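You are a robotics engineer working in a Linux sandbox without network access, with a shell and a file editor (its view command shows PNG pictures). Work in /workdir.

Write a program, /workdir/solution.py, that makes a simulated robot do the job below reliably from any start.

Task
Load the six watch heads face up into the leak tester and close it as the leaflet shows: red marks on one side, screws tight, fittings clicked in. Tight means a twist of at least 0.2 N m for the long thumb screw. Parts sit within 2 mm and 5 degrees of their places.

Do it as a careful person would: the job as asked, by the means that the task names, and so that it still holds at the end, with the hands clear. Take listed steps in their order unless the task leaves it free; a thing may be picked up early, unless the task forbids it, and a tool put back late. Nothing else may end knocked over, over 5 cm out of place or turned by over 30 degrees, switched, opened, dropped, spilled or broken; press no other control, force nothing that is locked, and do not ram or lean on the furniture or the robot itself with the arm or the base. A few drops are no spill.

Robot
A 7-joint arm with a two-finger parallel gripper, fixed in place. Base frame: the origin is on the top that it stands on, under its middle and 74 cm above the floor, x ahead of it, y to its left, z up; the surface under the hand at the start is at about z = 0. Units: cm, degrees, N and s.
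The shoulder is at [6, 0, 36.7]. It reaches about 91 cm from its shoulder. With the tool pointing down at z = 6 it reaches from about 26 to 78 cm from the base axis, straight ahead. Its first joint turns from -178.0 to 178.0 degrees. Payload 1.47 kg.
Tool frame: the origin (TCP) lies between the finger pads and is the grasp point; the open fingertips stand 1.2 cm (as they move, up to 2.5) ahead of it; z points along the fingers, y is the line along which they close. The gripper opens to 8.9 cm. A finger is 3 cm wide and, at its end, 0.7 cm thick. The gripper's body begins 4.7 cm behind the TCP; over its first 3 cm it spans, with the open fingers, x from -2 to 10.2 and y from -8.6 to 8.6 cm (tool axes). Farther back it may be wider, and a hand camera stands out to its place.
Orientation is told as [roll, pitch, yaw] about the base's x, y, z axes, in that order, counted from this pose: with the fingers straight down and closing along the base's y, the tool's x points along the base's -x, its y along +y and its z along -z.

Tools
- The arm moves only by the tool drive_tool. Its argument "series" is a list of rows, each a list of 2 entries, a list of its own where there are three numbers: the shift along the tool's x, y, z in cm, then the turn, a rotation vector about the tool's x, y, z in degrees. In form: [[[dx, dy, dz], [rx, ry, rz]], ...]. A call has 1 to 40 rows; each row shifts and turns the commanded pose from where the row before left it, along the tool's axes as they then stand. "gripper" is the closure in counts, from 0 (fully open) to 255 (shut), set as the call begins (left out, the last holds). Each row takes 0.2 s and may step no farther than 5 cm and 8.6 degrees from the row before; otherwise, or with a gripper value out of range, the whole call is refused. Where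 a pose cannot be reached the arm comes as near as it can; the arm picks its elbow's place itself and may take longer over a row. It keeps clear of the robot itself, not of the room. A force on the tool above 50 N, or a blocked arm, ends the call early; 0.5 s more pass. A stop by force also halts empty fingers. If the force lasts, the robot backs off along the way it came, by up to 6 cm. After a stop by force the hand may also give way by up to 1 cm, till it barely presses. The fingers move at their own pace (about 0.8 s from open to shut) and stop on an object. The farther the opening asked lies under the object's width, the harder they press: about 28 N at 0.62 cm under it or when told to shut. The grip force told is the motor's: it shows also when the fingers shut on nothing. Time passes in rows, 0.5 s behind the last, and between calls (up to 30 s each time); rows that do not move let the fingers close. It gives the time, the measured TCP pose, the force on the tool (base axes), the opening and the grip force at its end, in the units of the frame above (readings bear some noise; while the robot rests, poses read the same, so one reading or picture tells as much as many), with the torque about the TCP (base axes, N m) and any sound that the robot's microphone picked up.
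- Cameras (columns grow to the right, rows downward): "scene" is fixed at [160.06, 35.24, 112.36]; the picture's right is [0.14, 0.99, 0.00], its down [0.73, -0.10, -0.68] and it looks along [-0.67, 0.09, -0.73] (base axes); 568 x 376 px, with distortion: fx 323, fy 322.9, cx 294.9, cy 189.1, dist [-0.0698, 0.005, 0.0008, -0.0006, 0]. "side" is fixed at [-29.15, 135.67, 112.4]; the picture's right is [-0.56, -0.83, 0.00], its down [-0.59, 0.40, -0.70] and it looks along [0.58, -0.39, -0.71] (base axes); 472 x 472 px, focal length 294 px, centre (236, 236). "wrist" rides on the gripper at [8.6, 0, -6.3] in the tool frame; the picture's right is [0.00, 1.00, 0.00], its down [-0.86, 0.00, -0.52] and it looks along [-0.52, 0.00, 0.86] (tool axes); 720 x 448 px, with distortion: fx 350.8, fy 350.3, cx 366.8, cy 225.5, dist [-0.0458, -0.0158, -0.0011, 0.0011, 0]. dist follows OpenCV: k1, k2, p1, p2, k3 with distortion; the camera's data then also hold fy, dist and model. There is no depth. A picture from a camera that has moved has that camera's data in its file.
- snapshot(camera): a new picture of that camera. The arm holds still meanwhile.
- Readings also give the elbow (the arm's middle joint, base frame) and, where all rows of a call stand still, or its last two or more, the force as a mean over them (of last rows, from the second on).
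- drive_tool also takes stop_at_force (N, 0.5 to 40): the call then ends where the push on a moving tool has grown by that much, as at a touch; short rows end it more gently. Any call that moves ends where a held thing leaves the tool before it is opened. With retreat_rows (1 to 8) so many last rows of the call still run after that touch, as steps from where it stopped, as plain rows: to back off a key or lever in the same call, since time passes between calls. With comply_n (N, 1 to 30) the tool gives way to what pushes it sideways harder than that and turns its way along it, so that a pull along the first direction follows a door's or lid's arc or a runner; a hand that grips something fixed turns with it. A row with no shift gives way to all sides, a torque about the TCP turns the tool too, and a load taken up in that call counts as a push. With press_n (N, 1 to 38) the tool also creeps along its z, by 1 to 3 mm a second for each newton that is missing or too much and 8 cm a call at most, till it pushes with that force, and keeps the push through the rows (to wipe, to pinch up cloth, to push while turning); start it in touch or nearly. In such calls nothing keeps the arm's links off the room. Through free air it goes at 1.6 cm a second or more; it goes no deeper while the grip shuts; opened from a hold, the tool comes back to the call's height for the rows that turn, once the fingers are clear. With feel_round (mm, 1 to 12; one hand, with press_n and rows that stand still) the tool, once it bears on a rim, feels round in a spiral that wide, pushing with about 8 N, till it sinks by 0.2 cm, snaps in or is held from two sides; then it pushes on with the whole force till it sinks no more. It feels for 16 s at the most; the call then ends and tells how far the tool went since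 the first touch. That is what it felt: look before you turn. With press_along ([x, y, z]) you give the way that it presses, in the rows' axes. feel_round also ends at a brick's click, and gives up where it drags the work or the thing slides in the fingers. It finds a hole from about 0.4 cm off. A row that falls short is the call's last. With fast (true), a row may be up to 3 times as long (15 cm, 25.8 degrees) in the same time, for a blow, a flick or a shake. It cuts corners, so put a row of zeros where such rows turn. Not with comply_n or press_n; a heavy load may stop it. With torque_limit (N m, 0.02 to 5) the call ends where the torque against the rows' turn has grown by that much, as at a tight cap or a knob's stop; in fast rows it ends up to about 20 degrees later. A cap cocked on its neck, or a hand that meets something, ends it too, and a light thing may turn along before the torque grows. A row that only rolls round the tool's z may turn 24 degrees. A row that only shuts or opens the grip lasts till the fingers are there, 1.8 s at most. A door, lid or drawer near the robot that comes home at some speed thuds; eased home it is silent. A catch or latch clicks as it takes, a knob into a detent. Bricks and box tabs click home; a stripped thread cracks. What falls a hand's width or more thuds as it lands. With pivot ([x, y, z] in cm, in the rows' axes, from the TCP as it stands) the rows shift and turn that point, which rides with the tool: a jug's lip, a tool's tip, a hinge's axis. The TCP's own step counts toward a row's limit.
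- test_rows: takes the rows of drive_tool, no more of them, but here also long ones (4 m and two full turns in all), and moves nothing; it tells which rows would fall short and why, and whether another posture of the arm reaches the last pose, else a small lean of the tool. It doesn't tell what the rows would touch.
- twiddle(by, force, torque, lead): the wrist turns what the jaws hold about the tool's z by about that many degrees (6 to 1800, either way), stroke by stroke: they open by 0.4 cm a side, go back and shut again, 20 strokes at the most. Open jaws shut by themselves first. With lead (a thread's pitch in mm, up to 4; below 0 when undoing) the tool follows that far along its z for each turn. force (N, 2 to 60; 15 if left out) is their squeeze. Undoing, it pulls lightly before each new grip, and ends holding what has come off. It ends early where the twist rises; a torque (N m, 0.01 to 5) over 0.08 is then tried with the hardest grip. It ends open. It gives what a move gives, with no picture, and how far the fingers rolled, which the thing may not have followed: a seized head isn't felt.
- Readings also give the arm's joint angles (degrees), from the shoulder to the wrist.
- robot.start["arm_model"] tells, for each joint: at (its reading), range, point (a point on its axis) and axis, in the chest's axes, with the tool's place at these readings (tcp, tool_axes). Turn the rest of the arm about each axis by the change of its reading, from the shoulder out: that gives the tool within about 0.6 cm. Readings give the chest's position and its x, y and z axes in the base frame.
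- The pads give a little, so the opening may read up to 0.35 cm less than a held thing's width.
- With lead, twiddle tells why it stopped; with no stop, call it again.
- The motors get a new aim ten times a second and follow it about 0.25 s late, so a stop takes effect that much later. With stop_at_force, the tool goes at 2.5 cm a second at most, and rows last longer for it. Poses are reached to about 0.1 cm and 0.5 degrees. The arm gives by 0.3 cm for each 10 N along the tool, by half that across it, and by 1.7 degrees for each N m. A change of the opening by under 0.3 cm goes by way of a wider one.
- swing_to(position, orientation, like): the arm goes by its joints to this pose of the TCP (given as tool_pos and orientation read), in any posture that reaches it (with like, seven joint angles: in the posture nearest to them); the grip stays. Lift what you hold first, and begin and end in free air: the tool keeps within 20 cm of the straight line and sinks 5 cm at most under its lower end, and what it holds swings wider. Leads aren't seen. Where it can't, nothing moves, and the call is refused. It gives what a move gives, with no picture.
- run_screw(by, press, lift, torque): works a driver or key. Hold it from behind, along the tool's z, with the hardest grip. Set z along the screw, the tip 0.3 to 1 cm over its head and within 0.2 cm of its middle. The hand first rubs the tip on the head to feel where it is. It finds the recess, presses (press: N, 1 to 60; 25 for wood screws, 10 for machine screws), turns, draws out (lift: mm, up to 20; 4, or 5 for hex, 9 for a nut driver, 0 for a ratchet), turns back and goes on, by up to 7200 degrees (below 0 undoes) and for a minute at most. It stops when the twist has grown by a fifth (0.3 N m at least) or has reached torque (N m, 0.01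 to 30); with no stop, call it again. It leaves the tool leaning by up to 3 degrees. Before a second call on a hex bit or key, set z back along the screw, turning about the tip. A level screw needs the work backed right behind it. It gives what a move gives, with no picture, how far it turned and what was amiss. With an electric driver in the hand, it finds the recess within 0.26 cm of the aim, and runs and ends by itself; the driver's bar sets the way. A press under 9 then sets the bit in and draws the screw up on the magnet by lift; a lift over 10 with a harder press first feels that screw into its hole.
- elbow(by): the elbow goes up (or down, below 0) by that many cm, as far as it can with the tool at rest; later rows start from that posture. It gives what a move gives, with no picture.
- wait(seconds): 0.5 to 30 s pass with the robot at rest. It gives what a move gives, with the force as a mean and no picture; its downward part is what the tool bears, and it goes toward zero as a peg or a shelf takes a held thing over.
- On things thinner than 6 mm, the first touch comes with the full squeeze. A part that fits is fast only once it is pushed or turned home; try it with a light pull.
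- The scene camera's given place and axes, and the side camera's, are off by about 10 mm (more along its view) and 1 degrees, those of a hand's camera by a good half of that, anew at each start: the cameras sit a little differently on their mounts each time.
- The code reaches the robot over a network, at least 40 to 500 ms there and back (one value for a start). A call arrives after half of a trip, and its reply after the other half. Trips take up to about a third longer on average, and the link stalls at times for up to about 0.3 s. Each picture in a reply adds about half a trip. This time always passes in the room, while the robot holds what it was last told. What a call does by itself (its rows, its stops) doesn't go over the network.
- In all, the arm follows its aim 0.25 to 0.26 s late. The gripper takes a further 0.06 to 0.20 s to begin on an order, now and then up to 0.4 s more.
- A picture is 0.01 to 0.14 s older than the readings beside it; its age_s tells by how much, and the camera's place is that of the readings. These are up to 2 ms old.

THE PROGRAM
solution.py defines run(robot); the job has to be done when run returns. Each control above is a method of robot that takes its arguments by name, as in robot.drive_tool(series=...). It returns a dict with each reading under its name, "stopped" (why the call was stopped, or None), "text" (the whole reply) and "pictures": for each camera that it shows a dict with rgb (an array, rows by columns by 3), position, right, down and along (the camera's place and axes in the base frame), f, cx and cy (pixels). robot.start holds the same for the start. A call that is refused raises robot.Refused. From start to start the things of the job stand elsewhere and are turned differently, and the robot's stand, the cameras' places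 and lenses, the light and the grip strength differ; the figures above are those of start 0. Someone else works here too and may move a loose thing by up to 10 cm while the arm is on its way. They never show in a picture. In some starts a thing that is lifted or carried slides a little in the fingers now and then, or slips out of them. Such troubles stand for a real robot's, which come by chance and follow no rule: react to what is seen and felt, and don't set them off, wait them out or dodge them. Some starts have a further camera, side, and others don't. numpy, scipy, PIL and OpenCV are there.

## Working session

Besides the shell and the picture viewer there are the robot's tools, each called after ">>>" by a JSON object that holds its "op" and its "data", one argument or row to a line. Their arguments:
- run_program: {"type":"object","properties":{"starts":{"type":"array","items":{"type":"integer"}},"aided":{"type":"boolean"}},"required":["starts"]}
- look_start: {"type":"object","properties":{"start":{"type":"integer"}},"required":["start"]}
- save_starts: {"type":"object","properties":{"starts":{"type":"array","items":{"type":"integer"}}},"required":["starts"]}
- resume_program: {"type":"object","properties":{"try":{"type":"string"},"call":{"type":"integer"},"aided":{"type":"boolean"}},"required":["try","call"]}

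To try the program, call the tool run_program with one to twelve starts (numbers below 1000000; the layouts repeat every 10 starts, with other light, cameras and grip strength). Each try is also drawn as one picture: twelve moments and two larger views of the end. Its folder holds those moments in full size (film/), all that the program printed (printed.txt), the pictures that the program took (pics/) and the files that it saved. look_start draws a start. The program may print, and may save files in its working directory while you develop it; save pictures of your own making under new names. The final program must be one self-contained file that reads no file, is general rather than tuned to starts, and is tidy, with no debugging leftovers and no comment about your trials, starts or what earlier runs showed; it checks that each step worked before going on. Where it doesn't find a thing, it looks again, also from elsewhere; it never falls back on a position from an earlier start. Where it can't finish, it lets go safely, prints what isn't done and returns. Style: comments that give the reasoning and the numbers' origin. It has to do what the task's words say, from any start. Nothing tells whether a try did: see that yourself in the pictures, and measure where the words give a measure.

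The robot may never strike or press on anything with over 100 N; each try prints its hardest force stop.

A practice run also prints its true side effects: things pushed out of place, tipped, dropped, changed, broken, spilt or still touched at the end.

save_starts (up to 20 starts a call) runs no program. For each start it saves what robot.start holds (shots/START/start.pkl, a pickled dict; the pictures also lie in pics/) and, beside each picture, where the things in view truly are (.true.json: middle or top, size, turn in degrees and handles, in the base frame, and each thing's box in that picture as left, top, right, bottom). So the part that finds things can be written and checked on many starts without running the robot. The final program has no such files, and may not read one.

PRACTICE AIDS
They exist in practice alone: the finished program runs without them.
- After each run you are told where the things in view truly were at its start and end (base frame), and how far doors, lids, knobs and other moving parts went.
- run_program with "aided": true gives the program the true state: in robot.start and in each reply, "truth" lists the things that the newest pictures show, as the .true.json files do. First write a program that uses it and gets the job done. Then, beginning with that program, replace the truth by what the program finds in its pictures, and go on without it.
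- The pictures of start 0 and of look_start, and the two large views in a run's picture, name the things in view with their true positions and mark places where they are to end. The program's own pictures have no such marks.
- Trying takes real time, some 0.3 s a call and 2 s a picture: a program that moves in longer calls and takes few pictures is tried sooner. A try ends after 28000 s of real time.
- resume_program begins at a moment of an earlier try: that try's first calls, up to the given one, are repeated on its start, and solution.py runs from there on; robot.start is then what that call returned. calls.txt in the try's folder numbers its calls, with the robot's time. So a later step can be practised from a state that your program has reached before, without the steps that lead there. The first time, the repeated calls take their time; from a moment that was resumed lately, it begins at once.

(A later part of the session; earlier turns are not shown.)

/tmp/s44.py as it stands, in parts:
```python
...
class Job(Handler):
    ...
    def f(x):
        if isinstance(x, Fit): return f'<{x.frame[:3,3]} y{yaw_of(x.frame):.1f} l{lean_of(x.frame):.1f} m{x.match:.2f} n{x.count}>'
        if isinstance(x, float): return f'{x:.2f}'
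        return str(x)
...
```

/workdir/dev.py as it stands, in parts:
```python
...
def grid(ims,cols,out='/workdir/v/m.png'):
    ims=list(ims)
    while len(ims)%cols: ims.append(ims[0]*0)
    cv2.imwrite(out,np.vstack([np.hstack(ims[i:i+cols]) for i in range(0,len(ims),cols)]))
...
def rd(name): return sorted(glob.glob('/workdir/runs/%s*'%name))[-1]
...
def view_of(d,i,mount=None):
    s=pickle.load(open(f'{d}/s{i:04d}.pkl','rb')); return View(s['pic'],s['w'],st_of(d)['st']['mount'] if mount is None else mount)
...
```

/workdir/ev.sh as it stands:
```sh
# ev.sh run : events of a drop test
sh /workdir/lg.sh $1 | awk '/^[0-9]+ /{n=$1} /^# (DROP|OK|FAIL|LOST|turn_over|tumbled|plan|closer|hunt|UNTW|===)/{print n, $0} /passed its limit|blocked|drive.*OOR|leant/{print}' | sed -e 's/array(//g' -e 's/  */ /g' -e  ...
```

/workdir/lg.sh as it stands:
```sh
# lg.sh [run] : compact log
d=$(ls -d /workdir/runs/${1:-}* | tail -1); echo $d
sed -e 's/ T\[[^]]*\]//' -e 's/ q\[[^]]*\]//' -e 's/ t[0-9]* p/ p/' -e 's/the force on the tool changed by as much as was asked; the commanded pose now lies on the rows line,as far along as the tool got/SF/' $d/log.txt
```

```bash
cd /workdir && sh ev.sh 026_start50 170 | tail -n +151 | grep -v "hunt\|UNTW" | cut -c1-170 | tail -32; echo; sh ev.sh 026_start51 150 | grep -v "UNTW\|hunt\|LOST" | tail -n +5
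```

```text
1034 # plan bleed valve 45.99 [-9.69 64.85 3.81 0. 40. 65.39]
1045 # LOST lid
1062 # closer <[50.84 -8.96 6.13] y-179.3 l5.3 m0.97 n465>
1062 # plan bleed valve 45.99 [-9.65 64.81 3.81 0. 40. 65.35]
1073 # LOST lid
1092 # closer <[50.86 -8.97 6.13] y-179.3 l5.3 m0.97 n465>
1092 # plan bleed valve 45.97 [-9.62 64.75 3.81 0. 40. 64.24]
1103 # LOST lid
1120 # closer <[50.85 -8.97 6.13] y-179.3 l5.3 m0.97 n465>
1120 # plan bleed valve 45.93 [-9.65 64.66 3.81 0. 40. 61.58]
1131 # LOST lid
1150 # closer <[50.84 -8.97 6.11] y-179.3 l5.4 m0.97 n465>
1150 # plan bleed valve 45.92 [-9.49 64.63 3.81 0. 40. 60.72]
1161 # LOST lid
1179 # closer <[50.84 -8.97 6.12] y-179.3 l5.2 m0.97 n465>
1179 # FAIL bleed valve the bleed valve keeps getting away 1773, in install _install(self, part, holder, seat, insert); note('OK', part.kind.name) ~~~~~~~~^^^^^^^^^^^^^^^
1179 # === STEP 10 the gauge call 1179
1180 # plan pressure gauge 0.18 [-21.92 23.93 4.78 0. 0. -18.08]
1182 # LOST pressure gauge
1195 # closer <[27.34 -7.34 0.89] y0.0 l2.8 m0.90 n192>
1195 # plan pressure gauge 2.60 [-18.79 22.7 4.86 0. 0. -1.19]
1203 # DROP pressure gauge [39.07 -8.88 14.83]
1205 # LOST pressure gauge
1223 # closer <[52.46 -7.6 2.27] y0.7 l11.9 m0.00 n0>
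1232 # tumbled <[21.63 6.7 0.75] y-176.6 l41.3 m0.38 n125>
1243 # closer <[54.21 -7.97 2.01] y0.1 l4.8 m0.00 n0>
1255 # tumbled <[ 60.81 -12.24 9.01] y60.2 l170.7 m0.17 n168>
1269 # closer <[ 44.73 -20.07 3.65] y0.1 l5.5 m0.09 n192>
1277 # closer <[ 46.04 -10.64 2.97] y0.1 l5.0 m0.00 n0>
1288 # tumbled <[34.71 -6.7 3.12] y-75.1 l91.1 m0.58 n222>
1288 # plan pressure gauge 113.34 [-18.01 30.99 4.89 0. -15. -57.14]
1317 # OK pressure gauge

47 # OK watch rack
47 # plan watch head 6.40 [-43.86 63.69 3.78 0. 0. 3.86]
56 # DROP watch head [ 33.4 -38.56 12.25]
75 # tumbled <[ 32.48 -31.66 2.36] y108.2 l66.4 m0.50 n100>
90 # tumbled <[ 50.73 -51.12 0.34] y0.5 l34.7 m0.34 n41>
100 # tumbled <[ 42.43 -41.6 1.43] y-179.2 l73.3 m0.42 n97>
110 # tumbled <[ 19.89 -34.21 3.69] y0.1 l95.1 m0.43 n14>
119 # closer <[ 65.57 -44.94 1.94] y-0.2 l7.0 m0.04 n288>
128 # tumbled <[ 59.48 -44.39 0.75] y-135.6 l6.6 m0.00 n0>
139 # tumbled <[ 3.42 -39.47 2.46] y-98.1 l109.6 m0.39 n59>
149 # tumbled <[ 37.91 -44.43 1.16] y90.8 l71.9 m0.46 n94>
149 # plan watch head 5.90 [-48.29 68.49 3.78 0. 0. -1.71]
157 # DROP watch head [ 51.84 -51.09 8.2 ]
172 # closer <[ 52.68 -49.71 0.97] y43.4 l10.1 m0.95 n288>
172 # plan watch head 8.47 [-46.4 68.17 3.65 10.07 0.36 -0.17]
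193 # OK watch head
193 # plan watch head 7.32 [-39.8 69.53 3.78 0. 0. -0.2 ]
202 # DROP watch head [ 56.13 -43.45 12.27]
217 # tumbled <[ 42.46 -41.89 1.38] y-178.9 l73.0 m0.39 n97>
228 # tumbled <[ 67.02 -44.92 1.05] y160.1 l1.0 m1.00 n176>
240 # tumbled <[ 25.85 -40.78 2.81] y3.0 l92.6 m0.34 n104>
251 # closer <[ 66.14 -52.08 2.23] y0.0 l7.9 m0.17 n278>
261 # tumbled <[ 66.47 -51.9 1.05] y14.3 l6.5 m1.00 n88>
278 # tumbled <[ -1.77 -39.89 1.07] y84.7 l75.2 m0.67 n15>
288 # tumbled <[ 37.83 -44.46 1.26] y90.4 l73.0 m0.54 n96>
288 # === STEP 3 the upper rack and its three heads call 288
288 # === STEP 4 the tube call 288
288 # plan chamber tube 0.00 [-83.31 35.54 6.57 0. 0. 3.31]
307 # OK chamber tube
307 # === STEP 5 the lid call 307
307 # plan lid 0.58 [-100.63 33.39 4.86 0. 0. 65.03]
327 # OK lid
327 # === STEP 6 putting in the screws call 327
327 # plan thumb screw 0.02 [-32.71 54.38 8.89 0. 0. 2.71]
335 # DROP thumb screw [ 51.75 -29.29 16.94]
349 # closer <[ 37.83 -35.12 0.44] y-74.8 l8.8 m1.00 n40>
349 # plan thumb screw 453.51 [-48.52 48.24 8.44 0. 0. 23.68]
365 # closer <[ 37.75 -34.5 0.59] y-0.4 l14.7 m1.00 n30>
365 # plan thumb screw 382.20 [-48.4 48.13 8.87 -0.37 0.32 -31.77]
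382 # closer <[ 37.7 -35.14 0.44] y0.1 l9.4 m1.00 n29>
382 # plan thumb screw 457.73 [-48.51 48.32 8.44 0. 0. 78.58]
399 # closer <[ 37.88 -34.2 0.67] y-0.2 l17.2 m1.00 n28>
399 # plan thumb screw 406.03 [-48.25 48.09 9. 0.96 2.85 -41.56]
416 # closer <[ 37.72 -35.02 0.44] y-0.0 l9.9 m1.00 n37>
416 # plan thumb screw 483.31 [-49.33 47.44 8.83 0. 25. 39.31]
435 # closer <[ 37.94 -34.56 0.57] y-0.3 l13.9 m1.00 n35>
435 # plan thumb screw 429.44 [-47.62 47.44 9.18 0.32 26.08 -42.45]
453 # closer <[ 37.58 -34.63 0.59] y-0.3 l13.3 m0.98 n46>
453 # plan thumb screw 447.08 [-48.53 47.94 8.9 -0.33 1.73 -31.56]
471 # closer <[ 37.57 -35.22 0.4 ] y0.1 l7.9 m1.00 n45>
471 # plan thumb screw 480.39 [-48.01 48.78 8.81 0. -20. 38.14]
489 # closer <[ 37.56 -34.69 0.53] y-0.4 l12.8 m1.00 n39>
489 # FAIL thumb screw the thumb screw keeps getting away 1773, in install _install(self, part, holder, seat, insert); note('OK', part.kind.name) ~~~~
489 # plan thumb screw 0.02 [-30.02 59.31 8.89 0. 0. 0.02]
499 # DROP thumb screw [ 54.28 -31.51 17.98]
514 # closer <[ 51. -43.64 -2.84] y-0.8 l15.4 m0.52 n88>
525 # tumbled <[ 45.63 -41.6 0.24] y53.9 l73.7 m0.62 n274>
525 # plan thumb screw 270.69 [-39.2 56.61 3.8 -0. 30. -86.88]
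525 # turn_over 208.55 ([-39.49, 56.74, 3.93, 0. , 20. , -96.59]), (81.0), [ 4.71, -37. , 0.92]))
545 # tumbled <[ 49.82 -30.76 0.68] y-144.4 l83.8 m0.57 n279>
545 # plan thumb screw 851.21 [-42.79 51.56 3.16 0. 30. 78.35]
545 # turn_over 496.52 ([-41.83, 51.75, 3.36, 0. , 0. , 67.39]), (81.0), [ 4.71, -37. , 0.92]))
568 # tumbled <[ 4.52 -37.69 0.95] y136.6 l81.8 m0.65 n279>
568 # plan thumb screw 45.00 [-101.95 33.29 3.61 0. 40. 58.53]
663 # FAIL thumb screw a screw does not go through the lid ~^^^^^^^^^^^^^^^^^^^^^^^^^^^^^^^^^^ File "solution.py", line 1473, in install insert(holder
666 # plan thumb screw 0.02 [-27.75 64.35 8.89 0. 0. -2.25]
674 # DROP thumb screw [ 51.44 -37.29 17.02]
690 # closer <[ 52.14 -50.94 4. ] y-0.0 l3.1 m0.08 n96>
701 # tumbled <[ 49.24 -40.68 0.79] y-132.7 l84.6 m0.65 n280>
701 # plan thumb screw 958.85 [-49.47 59.78 3.39 0. 0. -83.28]
701 # turn_over 513.38 ([-48.66, 59.83, 3.21, 0. , -25. , 85.92]), (81.0), [ 4.71, -37. , 0.92]))
723 # tumbled <[ 4.86 -37.23 0.83] y143.6 l78.7 m0.59 n281>
723 # plan thumb screw 42.54 [-102.22 33.58 3.83 0. 40. 65.8 ]
748 # OK thumb screw
748 # plan thumb screw 0.03 [-25.81 69.47 8.89 0. 0. -4.19]
756 # DROP thumb screw [ 68.5 -30.03 18.64]
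771 # closer <[ 38.47 -36.16 0.38] y-0.1 l5.8 m1.00 n34>
771 # plan thumb screw 454.65 [-48.52 48.05 8.43 0. 0. 28.37]
789 # tumbled <[ 45.31 -32.98 0.42] y102.9 l82.2 m0.65 n272>
789 # plan thumb screw 1062.54 [-34.76 45.96 3.22 0. 15. -42.31]
789 # turn_over 388.71 ([-34.85, 46.13, 3.26, 0. , 10. , -52.22]), (81.0), [ 4.71, -37. , 0.92]))
813 # tumbled <[ 4.72 -37.05 0.97] y138.7 l82.4 m0.64 n279>
813 # plan thumb screw 46.13 [-102.09 32.85 3.58 0. 40. 60.78]
817 swing {} p[-2.92,-36.98,48.15] o[39.2,-64.4,-150.5] F[0.1,0.0,0.6] w8.82 the forearm leant on something,up to 30 N | stops so far: 1 | stopped: th
818 swing {} p[-3.12,-43.01,35.99] o[-0.1,0.1,77.7] F[-0.2,-0.3,0.2] w8.82 the forearm leant on something,up to 21 N | stops so far: 1
837 # OK thumb screw
837 # === STEP 7 tightening the screws call 837
837 # === STEP 8 the pump call 837
838 # plan hand pump 6.72 [-31.25 71.88 5.72 0. 5. 1.25]
847 # DROP hand pump [ 41.5 -37.02 15.79]
862 # closer <[ 40.09 -41.78 1.99] y-0.2 l6.5 m0.83 n66>
862 # plan hand pump 641.85 [-51.09 53.53 7.08 0. 15. 10.89]
881 # tumbled <[ 26.42 -49.58 0.72] y-99.4 l83.7 m0.79 n324>
881 # plan hand pump 54.41 [-69.83 57.22 3.2 0. -30. -29.61]
881 # turn_over 198.94 ([-69.63, 56.86, 3.13, 0. , 0. , -29.82]), (88.0), [ 2.72, -35.29, 1.48]))
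905 # tumbled <[ 2.88 -35.47 1.91] y138.6 l92.6 m0.83 n326>
905 # plan hand pump 52.99 [-101.48 33.07 3.75 0. 45. 60.04]
909 swing {} p[-10.0,-35.7,46.2] o[-22.4,-70.9,-75.9] F[0.4,0.2,-0.2] w8.87 the forearm leant on something,up to 62 N | hardest press of base,trunk or
934 # OK hand pump
934 # === STEP 9 the bleed valve call 934
935 # plan bleed valve 1.48 [-38.21 58.93 4.7 0. 0. -1.79]
954 # closer <[ 52.37 -36.37 0.86] y170.1 l0.8 m1.00 n100>
954 # plan bleed valve 2.26 [-38.11 58.91 4.77 0. 0. 78.23]
963 # DROP bleed valve [ 42.79 -37.49 21.81]
977 # closer <[ 37.47 -36.22 4.79] y-5.7 l20.4 m0.95 n22>
988 # tumbled <[ 43.16 -41.75 3.23] y149.1 l179.3 m0.95 n145>
988 # plan bleed valve 3520.38 [-48.89 54.86 3.28 0. 55. 27.99]
988 # turn_over 621.84 ([-48.09, 56.34, 3.34, 0. , 10. , 27.19]), (137.99999999999994), [ 1.01, -33.82, 3.27]))
1012 # tumbled <[ 1.95 -34.91 1.35] y137.1 l82.5 m0.91 n194>
1012 # plan bleed valve 46.06 [-100.53 33.55 3.8 0. 40. 57.67]
1016 swing {} p[-16.02,-33.88,37.39] o[4.8,56.6,70.8] F[-0.6,1.0,0.4] w8.82 the forearm leant on something,up to 63 N | hardest press of base,trunk or
1017 swing {} p[-1.97,-43.24,35.93] o[0.2,0.1,79.2] F[0.4,0.3,-0.5] w8.82 the forearm leant on something,up to 28 N | hardest press of base,trunk or a
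1043 # OK bleed valve
1043 # === STEP 10 the gauge call 1043
1044 # plan pressure gauge 0.28 [-34.39 65.19 4.78 0. 0. -5.61]
1052 # DROP pressure gauge [ 56.47 -37.34 20.75]
1067 # closer <[ 54.38 -38.18 2.81] y-1.2 l22.3 m0.35 n192>
1078 # closer <[ 55.26 -37.42 0.72] y-0.2 l12.6 m1.00 n192>
1078 # plan pressure gauge 1.16 [-37.55 61.07 4.6 -12.58 0.88 -62.38]
1098 # OK pressure gauge
```

```bash
cd /workdir && for d in runs/0[01]* runs/02[0-4]*; do if [ -f $d/log.txt ] && grep -q "SLIP" $d/log.txt; then echo "== $d"; sh lg.sh $(basename $d) | grep -B3 -A14 "SLIP" | grep -v "^#T.*\(base\|board\)" | grep "SLIP\|#T\|w0\.\|thud\|w-0" | sed -e 's/array(//g' -e 's/  */ /g'| cut -c1-200; fi; done; ls runs | tr '\n' ' '
```

```text
== runs/016_start5
214 drive {n15} p[37.01,-46.34,12.44] o[-0.3,0.1,112.3] F[2.0,1.8,0.4] w0.01 stopped in row 8: the held thing left the tool; the commanded pose is now the measured one
# SLIP lid [[ 36.78, -45.13, 0. ]), [ 32.76, -58.79, 0. ])]
#T blue chamber lid [31.4, -61.1, 2.2] yaw 98.0 tilt 0 z [0.6, 3.8]
== runs/018_start20
249 drive {n13} p[68.89,-10.55,12.62] o[0.1,30.1,168.8] F[-1.1,-0.5,-0.9] w0.01 stopped in row 8: the held thing left the tool; the commanded pose is now the measured one
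# SLIP lid [[ 70.48, -10.84, 0. ]), [ 86.14, -11.48, 0. ])]
#T blue chamber lid [85.9, -11.1, 2.2] yaw -180.0 tilt 0 z [0.6, 3.8]
== runs/019_start22
175 drive {n15} p[53.85,-44.62,10.84] o[-0.5,15.3,115.6] F[-0.9,-1.1,-0.3] w0.0 stopped in row 8: the held thing left the tool; the commanded pose is now the measured one
# SLIP watch head [[ 52.93, -44.15, 0. ]), [ 66.92, -44.36, 0. ])]
#T sealed watch head [67.2, -44.5, 1.5] yaw -179.0 tilt 0 z [1.0, 2.1]
== runs/019_start23
233 drive {n13} p[69.47,-10.31,13.02] o[0.0,30.3,169.4] F[-0.5,-1.1,-0.7] w0.01 stopped in row 8: the held thing left the tool; the commanded pose is now the measured one
# SLIP lid [[ 70.76, -10.6 , 0. ]), [ 86.68, -10.97, 0. ])]
#T blue chamber lid [87.0, -10.9, 2.2] yaw -179.0 tilt 0 z [0.6, 3.8]
== runs/023_start41
172 drive {n14} p[47.74,-43.35,10.71] o[0.4,29.5,177.0] F[-2.2,-2.2,-1.0] w0.0 stopped in row 9: the held thing left the tool; the commanded pose is now the measured one
# SLIP watch head [[ 49.48, -43.72, 0. ]), [ 63.07, -50.41, 0. ])]
#T sealed watch head [55.0, -49.5, 1.1] yaw 75.0 tilt 180 z [0.6, 1.7]
== runs/023_start43
167 drive {n21} p[19.65,-1.55,15.11] o[0.3,-19.1,180.0] F[-0.4,-0.3,0.3] w0.02 stopped in row 5: the held thing left the tool; the commanded pose is now the measured one
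# SLIP watch head [[20.15, -1.76, 0. ])]
#T sealed watch head [19.9, -0.6, 1.5] yaw -26.0 tilt 0 z [1.0, 2.1]
== runs/023_start46
482 drive {n16} p[50.68,-9.48,21.91] o[-0.2,-0.3,168.3] F[0.2,0.5,0.0] w0.02 heard: thud | stops so far: 2 | stopped in row 12: the held thing left the tool; the commanded pose is now the measured one
# SLIP bleed valve [[49.92, -9.65, 0. ]), [39.9 , -9.95, 0. ]), [34.96, -9.6 , 0. ])]
#T red bleed valve [40.9, -15.4, 0.9] yaw 14.0 tilt 67 z [-0.5, 2.3]
002_start0 003_start0 004_start0 005_start2 006_start18 007_start18 008_start2 009_start2 010_start2 011_start2 012_start2 013_start0 013_start3 013_start4 013_start5 013_start6 013_start7 014_start0 015_start2 016_start0 016_start3 016_start5 016_start7 016_start8 016_start9 017_start3 018_start20 018_start21 018_start22 018_start23 018_start24 018_start25 018_start26 018_start27 019_start22 019_start23 019_start24 019_start27 020_start22 020_start28 020_start29 020_start30 020_start31 020_start33 020_start34 020_start35 020_start36 020_start37 021_start36 022_start27 023_start40 023_start41 023_start42 023_start43 023_start44 023_start45 023_start46 023_start47 023_start48 023_start49 024_start44 025_start36 026_start50 026_start51 
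```

```bash
cd /workdir && sh lg.sh 026_start51 | awk '$1>=806 && $1<=822 && /^[0-9]/' | cut -c1-150; grep -E "^(81[3-9]|820) " runs/026_start51/log.txt | grep -o "^[0-9]* \|q\[[^]]*\]\|the forearm.*" | tr '\n' ' ' | cut -c1-1500; echo; grep "^#T.*head" runs/026_start51/log.txt | tail -n +7 | head -20
```

```text
806 snap
807 drive {n12} p[4.05,-37.83,19.49] o[-0.1,14.7,53.1] F[-0.1,-1.0,0.1] w8.82 
808 snap
809 drive {n12} p[1.97,-34.29,14.35] o[-0.3,15.1,118.6] F[-0.4,0.6,0.5] w8.82 
810 elbow {by: 20} p[1.98,-34.29,14.35] o[-0.3,15.1,118.6] F[0.6,0.4,-0.6] w8.82 OOR: row 1
811 snap
812 drive {n12} p[2.65,-34.33,14.21] o[0.0,14.9,48.8] F[0.4,-0.3,-0.3] w8.82 
813 snap
814 drive {n15} p[-0.76,-32.13,9.58] o[0.2,40.0,138.8] F[0.0,0.8,0.2] w8.82 
815 elbow {by: 20} p[-0.76,-32.16,9.58] o[0.0,39.8,138.9] F[-0.2,0.2,0.5] w8.82 OOR: row 1
816 drive {n7} p[-0.89,-32.08,36.04] o[-0.1,39.8,138.8] F[0.2,0.1,-0.4] w8.82 
817 swing {} p[-2.92,-36.98,48.15] o[39.2,-64.4,-150.5] F[0.1,0.0,0.6] w8.82 the forearm leant on something,up to 30 N | stops so far: 1 | stopped: th
818 swing {} p[-3.12,-43.01,35.99] o[-0.1,0.1,77.7] F[-0.2,-0.3,0.2] w8.82 the forearm leant on something,up to 21 N | stops so far: 1
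819 drive {n13} p[-0.89,-32.09,9.54] o[0.0,39.9,138.5] F[-0.8,-0.2,-0.4] w8.82 stops so far: 1
820 elbow {by: 20} p[-0.89,-32.12,9.54] o[0.0,40.0,138.5] F[-0.3,0.0,0.1] w8.82 OOR: row 1 | stops so far: 1
821 snap
822 drive {n1,g147} p[-0.9,-32.11,9.53] o[0.0,39.9,138.5] F[0.1,-0.9,0.1] w3.74 stops so far: 1
813  814  q[-87,54,-50,145,-82,-79,-1] 815  q[-131,35,-11,145,-98,-46,0] 816  q[-115,-4,-20,129,-137,-65,64] 817  q[-127,-51,2,156,-105,-18,-62] the forearm leant on something,up to 30 N | stops so far: 1 | stopped: the arm was blocked (forearm on something outside); the commanded pose is now the measured one 818  q[-100,-7,-2,119,0,68,0] the forearm leant on something,up to 21 N | stops so far: 1 819  q[-55,25,-63,155,94,60,-158] 820  q[-70,17,-49,155,91,51,-159] 
```

```bash
cd /workdir && sh lg.sh 026_start50 | awk '/^[0-9]+ /{n=$1} n>=414 && n<=446 && /snap|#T.*screw/' | tr '\n' ';' | cut -c1-700; echo;  sh lg.sh 026_start51 | awk '/^[0-9]+ /{n=$1} (n>=56 && n<=75 || n>=202 && n<=230) && /snap|#T|hunt/' | sed 's/  */ /g'| cut -c1-200; python3 - <<'E'
exec(open('/workdir/dev.py').read())
a,b=rd('026_start50'),rd('026_start51')
def snaps(d,lo,hi): return [int(f[-8:-4]) for f in sorted(glob.glob(d+'/s0*.pkl')) if lo<=int(f[-8:-4])<=hi]
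L=[(a,i) for i in snaps(a,433,437)]+[(b,i) for i in snaps(b,59,70)[:2]]+[(b,i) for i in snaps(b,205,213)[:2]]
ims=[]
for d,i in L:
    im=view_of(d,i).rgb[:,:,::-1].astype(np.uint8).copy(); cv2.putText(im,str(i),(4,16),0,.55,(0,255,255),2); ims.append(im)
grid(ims,2)
E
```

```text
421 snap;#T long thumb screw [39.8, -3.6, 1.1] yaw -55.0 tilt 86 z [-0.9, 3.2];423 snap;426 snap;432 snap;435 snap;437 snap;439 snap;441 snap;444 snap;446 snap;

67 snap
#T sealed watch head [53.1, -79.7, -73.5] yaw -157.0 tilt 180 z [-74.0, -72.9]
70 snap
# hunt watch head [ 33.34 -38.46 0. ] <[ 32.33 -31.22 3.06] y-67.0 l108.8 m0.62 n84> <[ 34.39 -30.3 1.95] y-95.1 l115.8 m0.56 n79>
72 snap
75 snap
210 snap
#T sealed watch head [156.0, -58.5, 2.0] yaw -7.0 tilt 90 z [-0.6, 4.6]
212 snap
# hunt watch head [ 56.01 -43.57 0. ] <[ 42.91 -41.25 3.14] y-1.7 l130.5 m0.64 n80>
215 snap
217 snap
220 snap
223 snap
# hunt watch head [ 58.96 -38.06 0. ] <[ 67.15 -44.43 2.53] y-115.1 l138.0 m0.77 n57> <[ 43.13 -41.18 3.96] y0.2 l121.4 m0.57 n115> <[ 60.24 -50.55 4.25] y178.8 l103.8 m0.48 n110>
225 snap
228 snap
```

View /workdir/v/m.png

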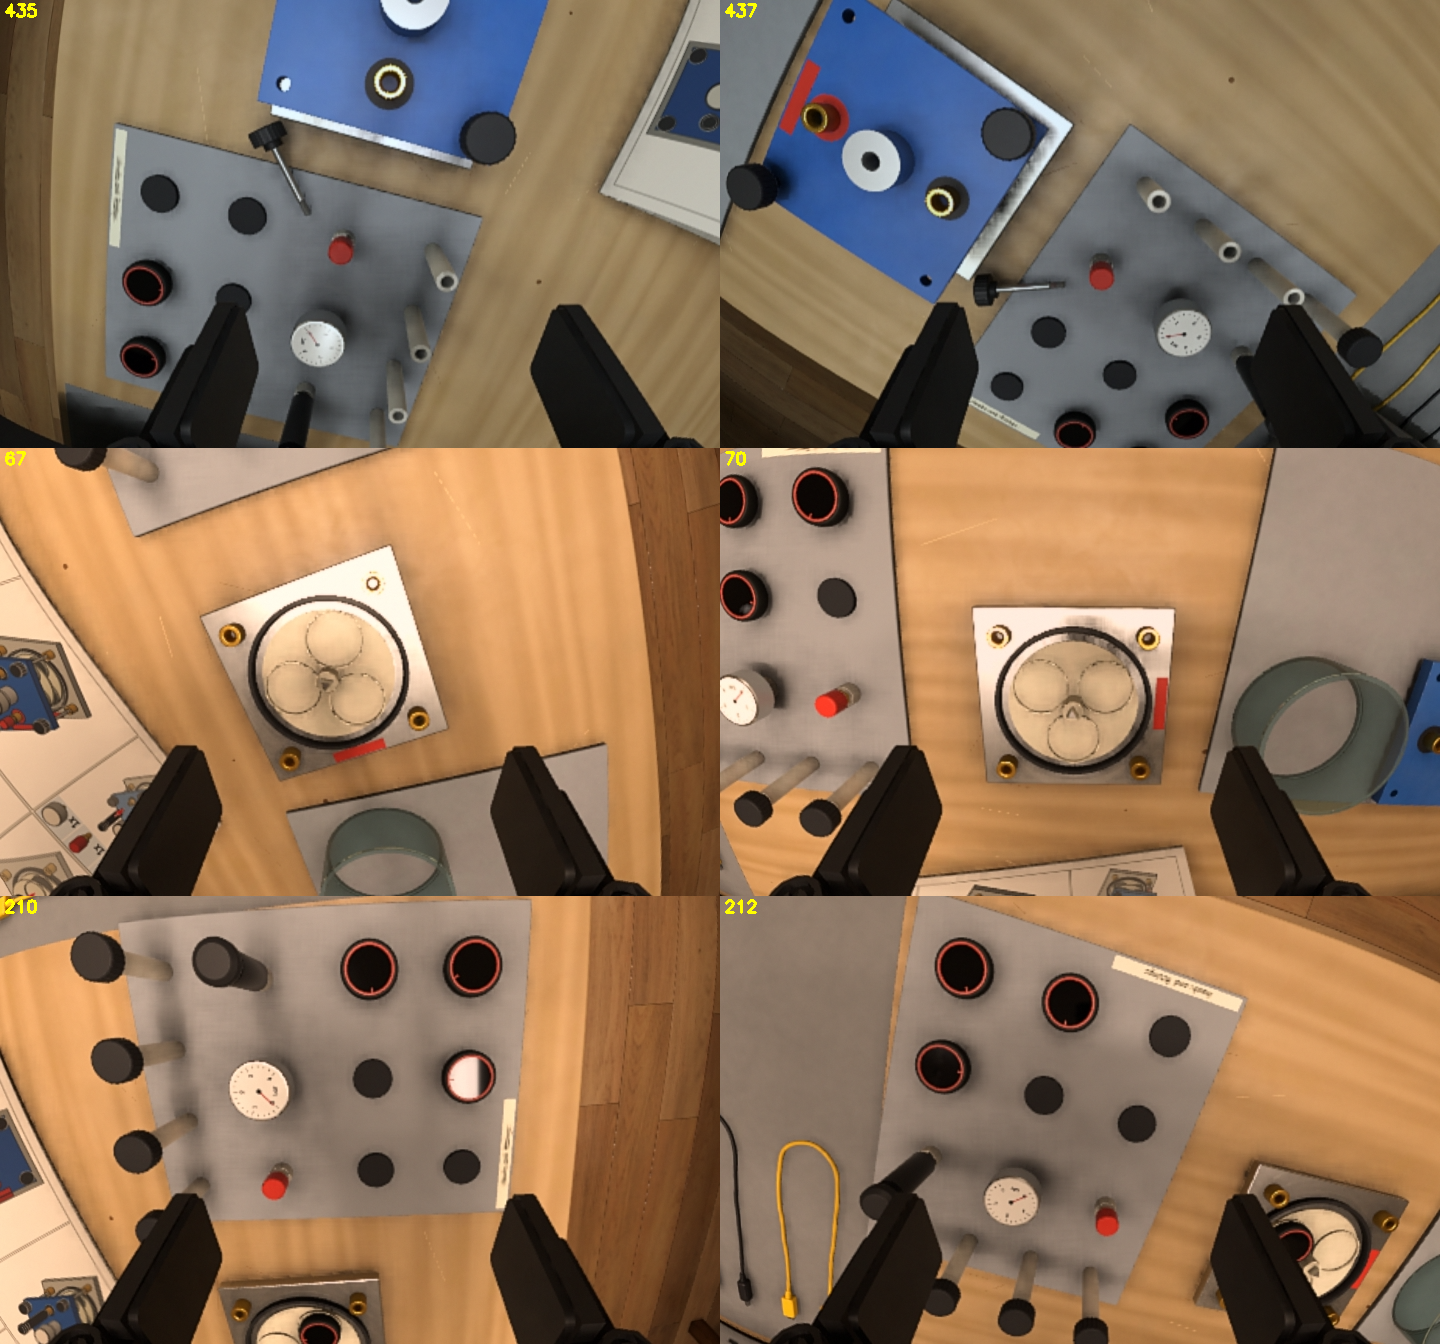

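```bash
cd /workdir && ls && wc -l src/*.py && cat src/p1_base.py
```

```text
ba.py
build.py
dev.py
drop.py
e1.py
e2.py
e3.py
e4.py
e5.py
e6.py
ed.py
ev.sh
fallen025.pkl
lg.sh
lib0.py
lib1.py
meas.py
mont.py
p.out
pics
runs
shots
sm.sh
solution.py
src
src_old1
src_old2
src_old3
st1.py
start0
sv.py
t1.py
t10.py
t11.py
t12.py
t13.py
t14.py
t15.py
t2.py
t3.py
t4.py
t5.py
t6.py
t7.py
t8.py
t9.py
v
   77 src/devtail.py
   14 src/final_run.py
  153 src/p1_base.py
  326 src/p2_vision.py
  205 src/p3_parts.py
  233 src/p4_arm.py
  285 src/p5_bench.py
  235 src/p6_job.py
  232 src/p7_job.py
 1760 total
"""Load six watch heads into the leak tester and close it, in the leaflet's order:
rack, three heads, rack, three heads, tube, lid, four screws, pump, valve, gauge.

Everything is found with the hand camera, by laying the parts' known outlines over its
pictures. Units are cm, degrees and N. A pose is a 4 x 4 matrix in the base frame.
"""
import functools
import itertools
import re

import cv2
import numpy as np
from scipy.ndimage import gaussian_filter1d
from scipy.spatial.transform import Rotation


class Trouble(Exception):
    """A step did not work, and trying again did not help."""


class Lost(Trouble):
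    """A part is not where it should be. It is likeliest to lie near one of `places`."""

    def __init__(self, part, places):
        super().__init__(f"the {part.kind.name} keeps getting away")
        self.part, self.places = part, places


# ----------------------------------------------------------------------------------------
# Poses
# ----------------------------------------------------------------------------------------

UP = np.array([0.0, 0.0, 1.0])
FINGERS_DOWN = np.diag([-1.0, 1.0, -1.0])       # the tool's axes at orientation [0, 0, 0]


def wrap(angle, period=360.0):
    return (angle + period / 2) % period - period / 2


def unit(v):
    return v / np.linalg.norm(v, axis=-1, keepdims=True)


def turn(vector):
    """The rotation matrix of a rotation vector in degrees."""
    return cv2.Rodrigues(np.radians(np.asarray(vector, float)))[0]


def turn_vector(matrix):
    return Rotation.from_matrix(matrix).as_rotvec(degrees=True)


def pose(place, axes=np.eye(3)):
    result = np.eye(4)
    result[:3, :3], result[:3, 3] = axes, place
    return result


def upright(place, yaw=0.0):
    return pose(place, turn(UP * yaw))


def leaning(place, toward, lean, pivot):
    """The frame of a part whose top leans toward an azimuth, and whose axis passes through
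    `place` at `pivot` cm from its foot. Its y axis is level."""
    axes = turn(UP * toward) @ turn((0, lean, 0))
    return pose(place - pivot * axes[:, 2], axes)


def shifted(frame, by):
    return pose(frame[:3, 3] + by, frame[:3, :3])


def raised(frame, by):
    return shifted(frame, UP * by)


def carry(frame, points):
    """Points given in a frame, told in the frame's parent."""
    return np.asarray(points, float) @ frame[:3, :3].T + frame[:3, 3]


def inverse(frame):
    return pose(-frame[:3, :3].T @ frame[:3, 3], frame[:3, :3].T)


def yaw_of(frame):
    """Works for parts and for the tool, whose y axis stays level in this job."""
    return np.degrees(np.arctan2(-frame[0, 1], frame[1, 1]))


def lean_of(frame):
    return np.degrees(np.arccos(np.clip(frame[2, 2], -1, 1)))


def tumbled(frame):
    """Whether a part leans too far to be gripped as if it stood."""
    return lean_of(frame) > 25


def apart(a, b):
    """The level distance between two poses."""
    return np.linalg.norm(a[:2, 3] - b[:2, 3])


def tool_axes(orientation):
    return Rotation.from_euler("xyz", orientation, degrees=True).as_matrix() @ FINGERS_DOWN


def orientation_of(frame):
    return Rotation.from_matrix(frame[:3, :3] @ FINGERS_DOWN).as_euler("xyz", degrees=True)


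def on_circle(radius, angle, z=0.0):
    return np.array([radius * np.cos(np.radians(angle)), radius * np.sin(np.radians(angle)), z])


# ----------------------------------------------------------------------------------------
# The hand
# ----------------------------------------------------------------------------------------

# The hand camera's data-sheet pose in the tool frame (columns: right, down, along).
CAMERA = pose([8.6, 0, -6.3],
              np.array([[0, 1, 0], [-0.8557, 0, -0.5175], [-0.5175, 0, 0.8557]]).T)
FINGER_HALF = 1.5                               # a finger is 3 cm wide


def fingertip(width):
    """How far the tips stand ahead of the TCP. They swing on 5.5 cm links, which gives the
    data sheet's 1.2 cm when open and 2.5 cm at most."""
    return np.sqrt(5.5 ** 2 - (width / 2 - 0.9) ** 2) - 3.0


def finger_outline(width, side, profile):
    """Tool-frame points of one finger, from (thickness, distance behind the tip) pairs."""
    return np.array([[x, side * (width / 2 + thick), fingertip(width) - back]
                     for x in (-FINGER_HALF, 0, FINGER_HALF) for thick, back in profile])


@functools.lru_cache()
def hand_points(width):
    """Points on the hand's underside: fingers, knuckles, body and camera. The body's are
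    the data sheet's (it begins 4.7 cm behind the TCP and reaches out to x = 10.2)."""
    profile = [(0, 0), (0.7, 0), (1.2, 1), (1.3, 2.2), (1.6, 3.5), (2.9, 4.3), (4.15, 5.2)]
    body = [[x, y, -4.7] for x in (-2, 0, 2) for y in np.linspace(-5.5, 5.5, 9)]
    camera = [[x, y, -4.7] for x in np.linspace(3.2, 10.4, 7) for y in np.linspace(-3, 3, 5)]
    back = [[x, y, -7.7] for x in (-4, 11) for y in (-4, -2, 0, 2, 4)]
    back += [on_circle(5, angle, z) for angle in range(0, 360, 45) for z in (-15, -25)]
    return np.vstack([finger_outline(width, 1, profile), finger_outline(width, -1, profile),
                      body, camera, back])
```

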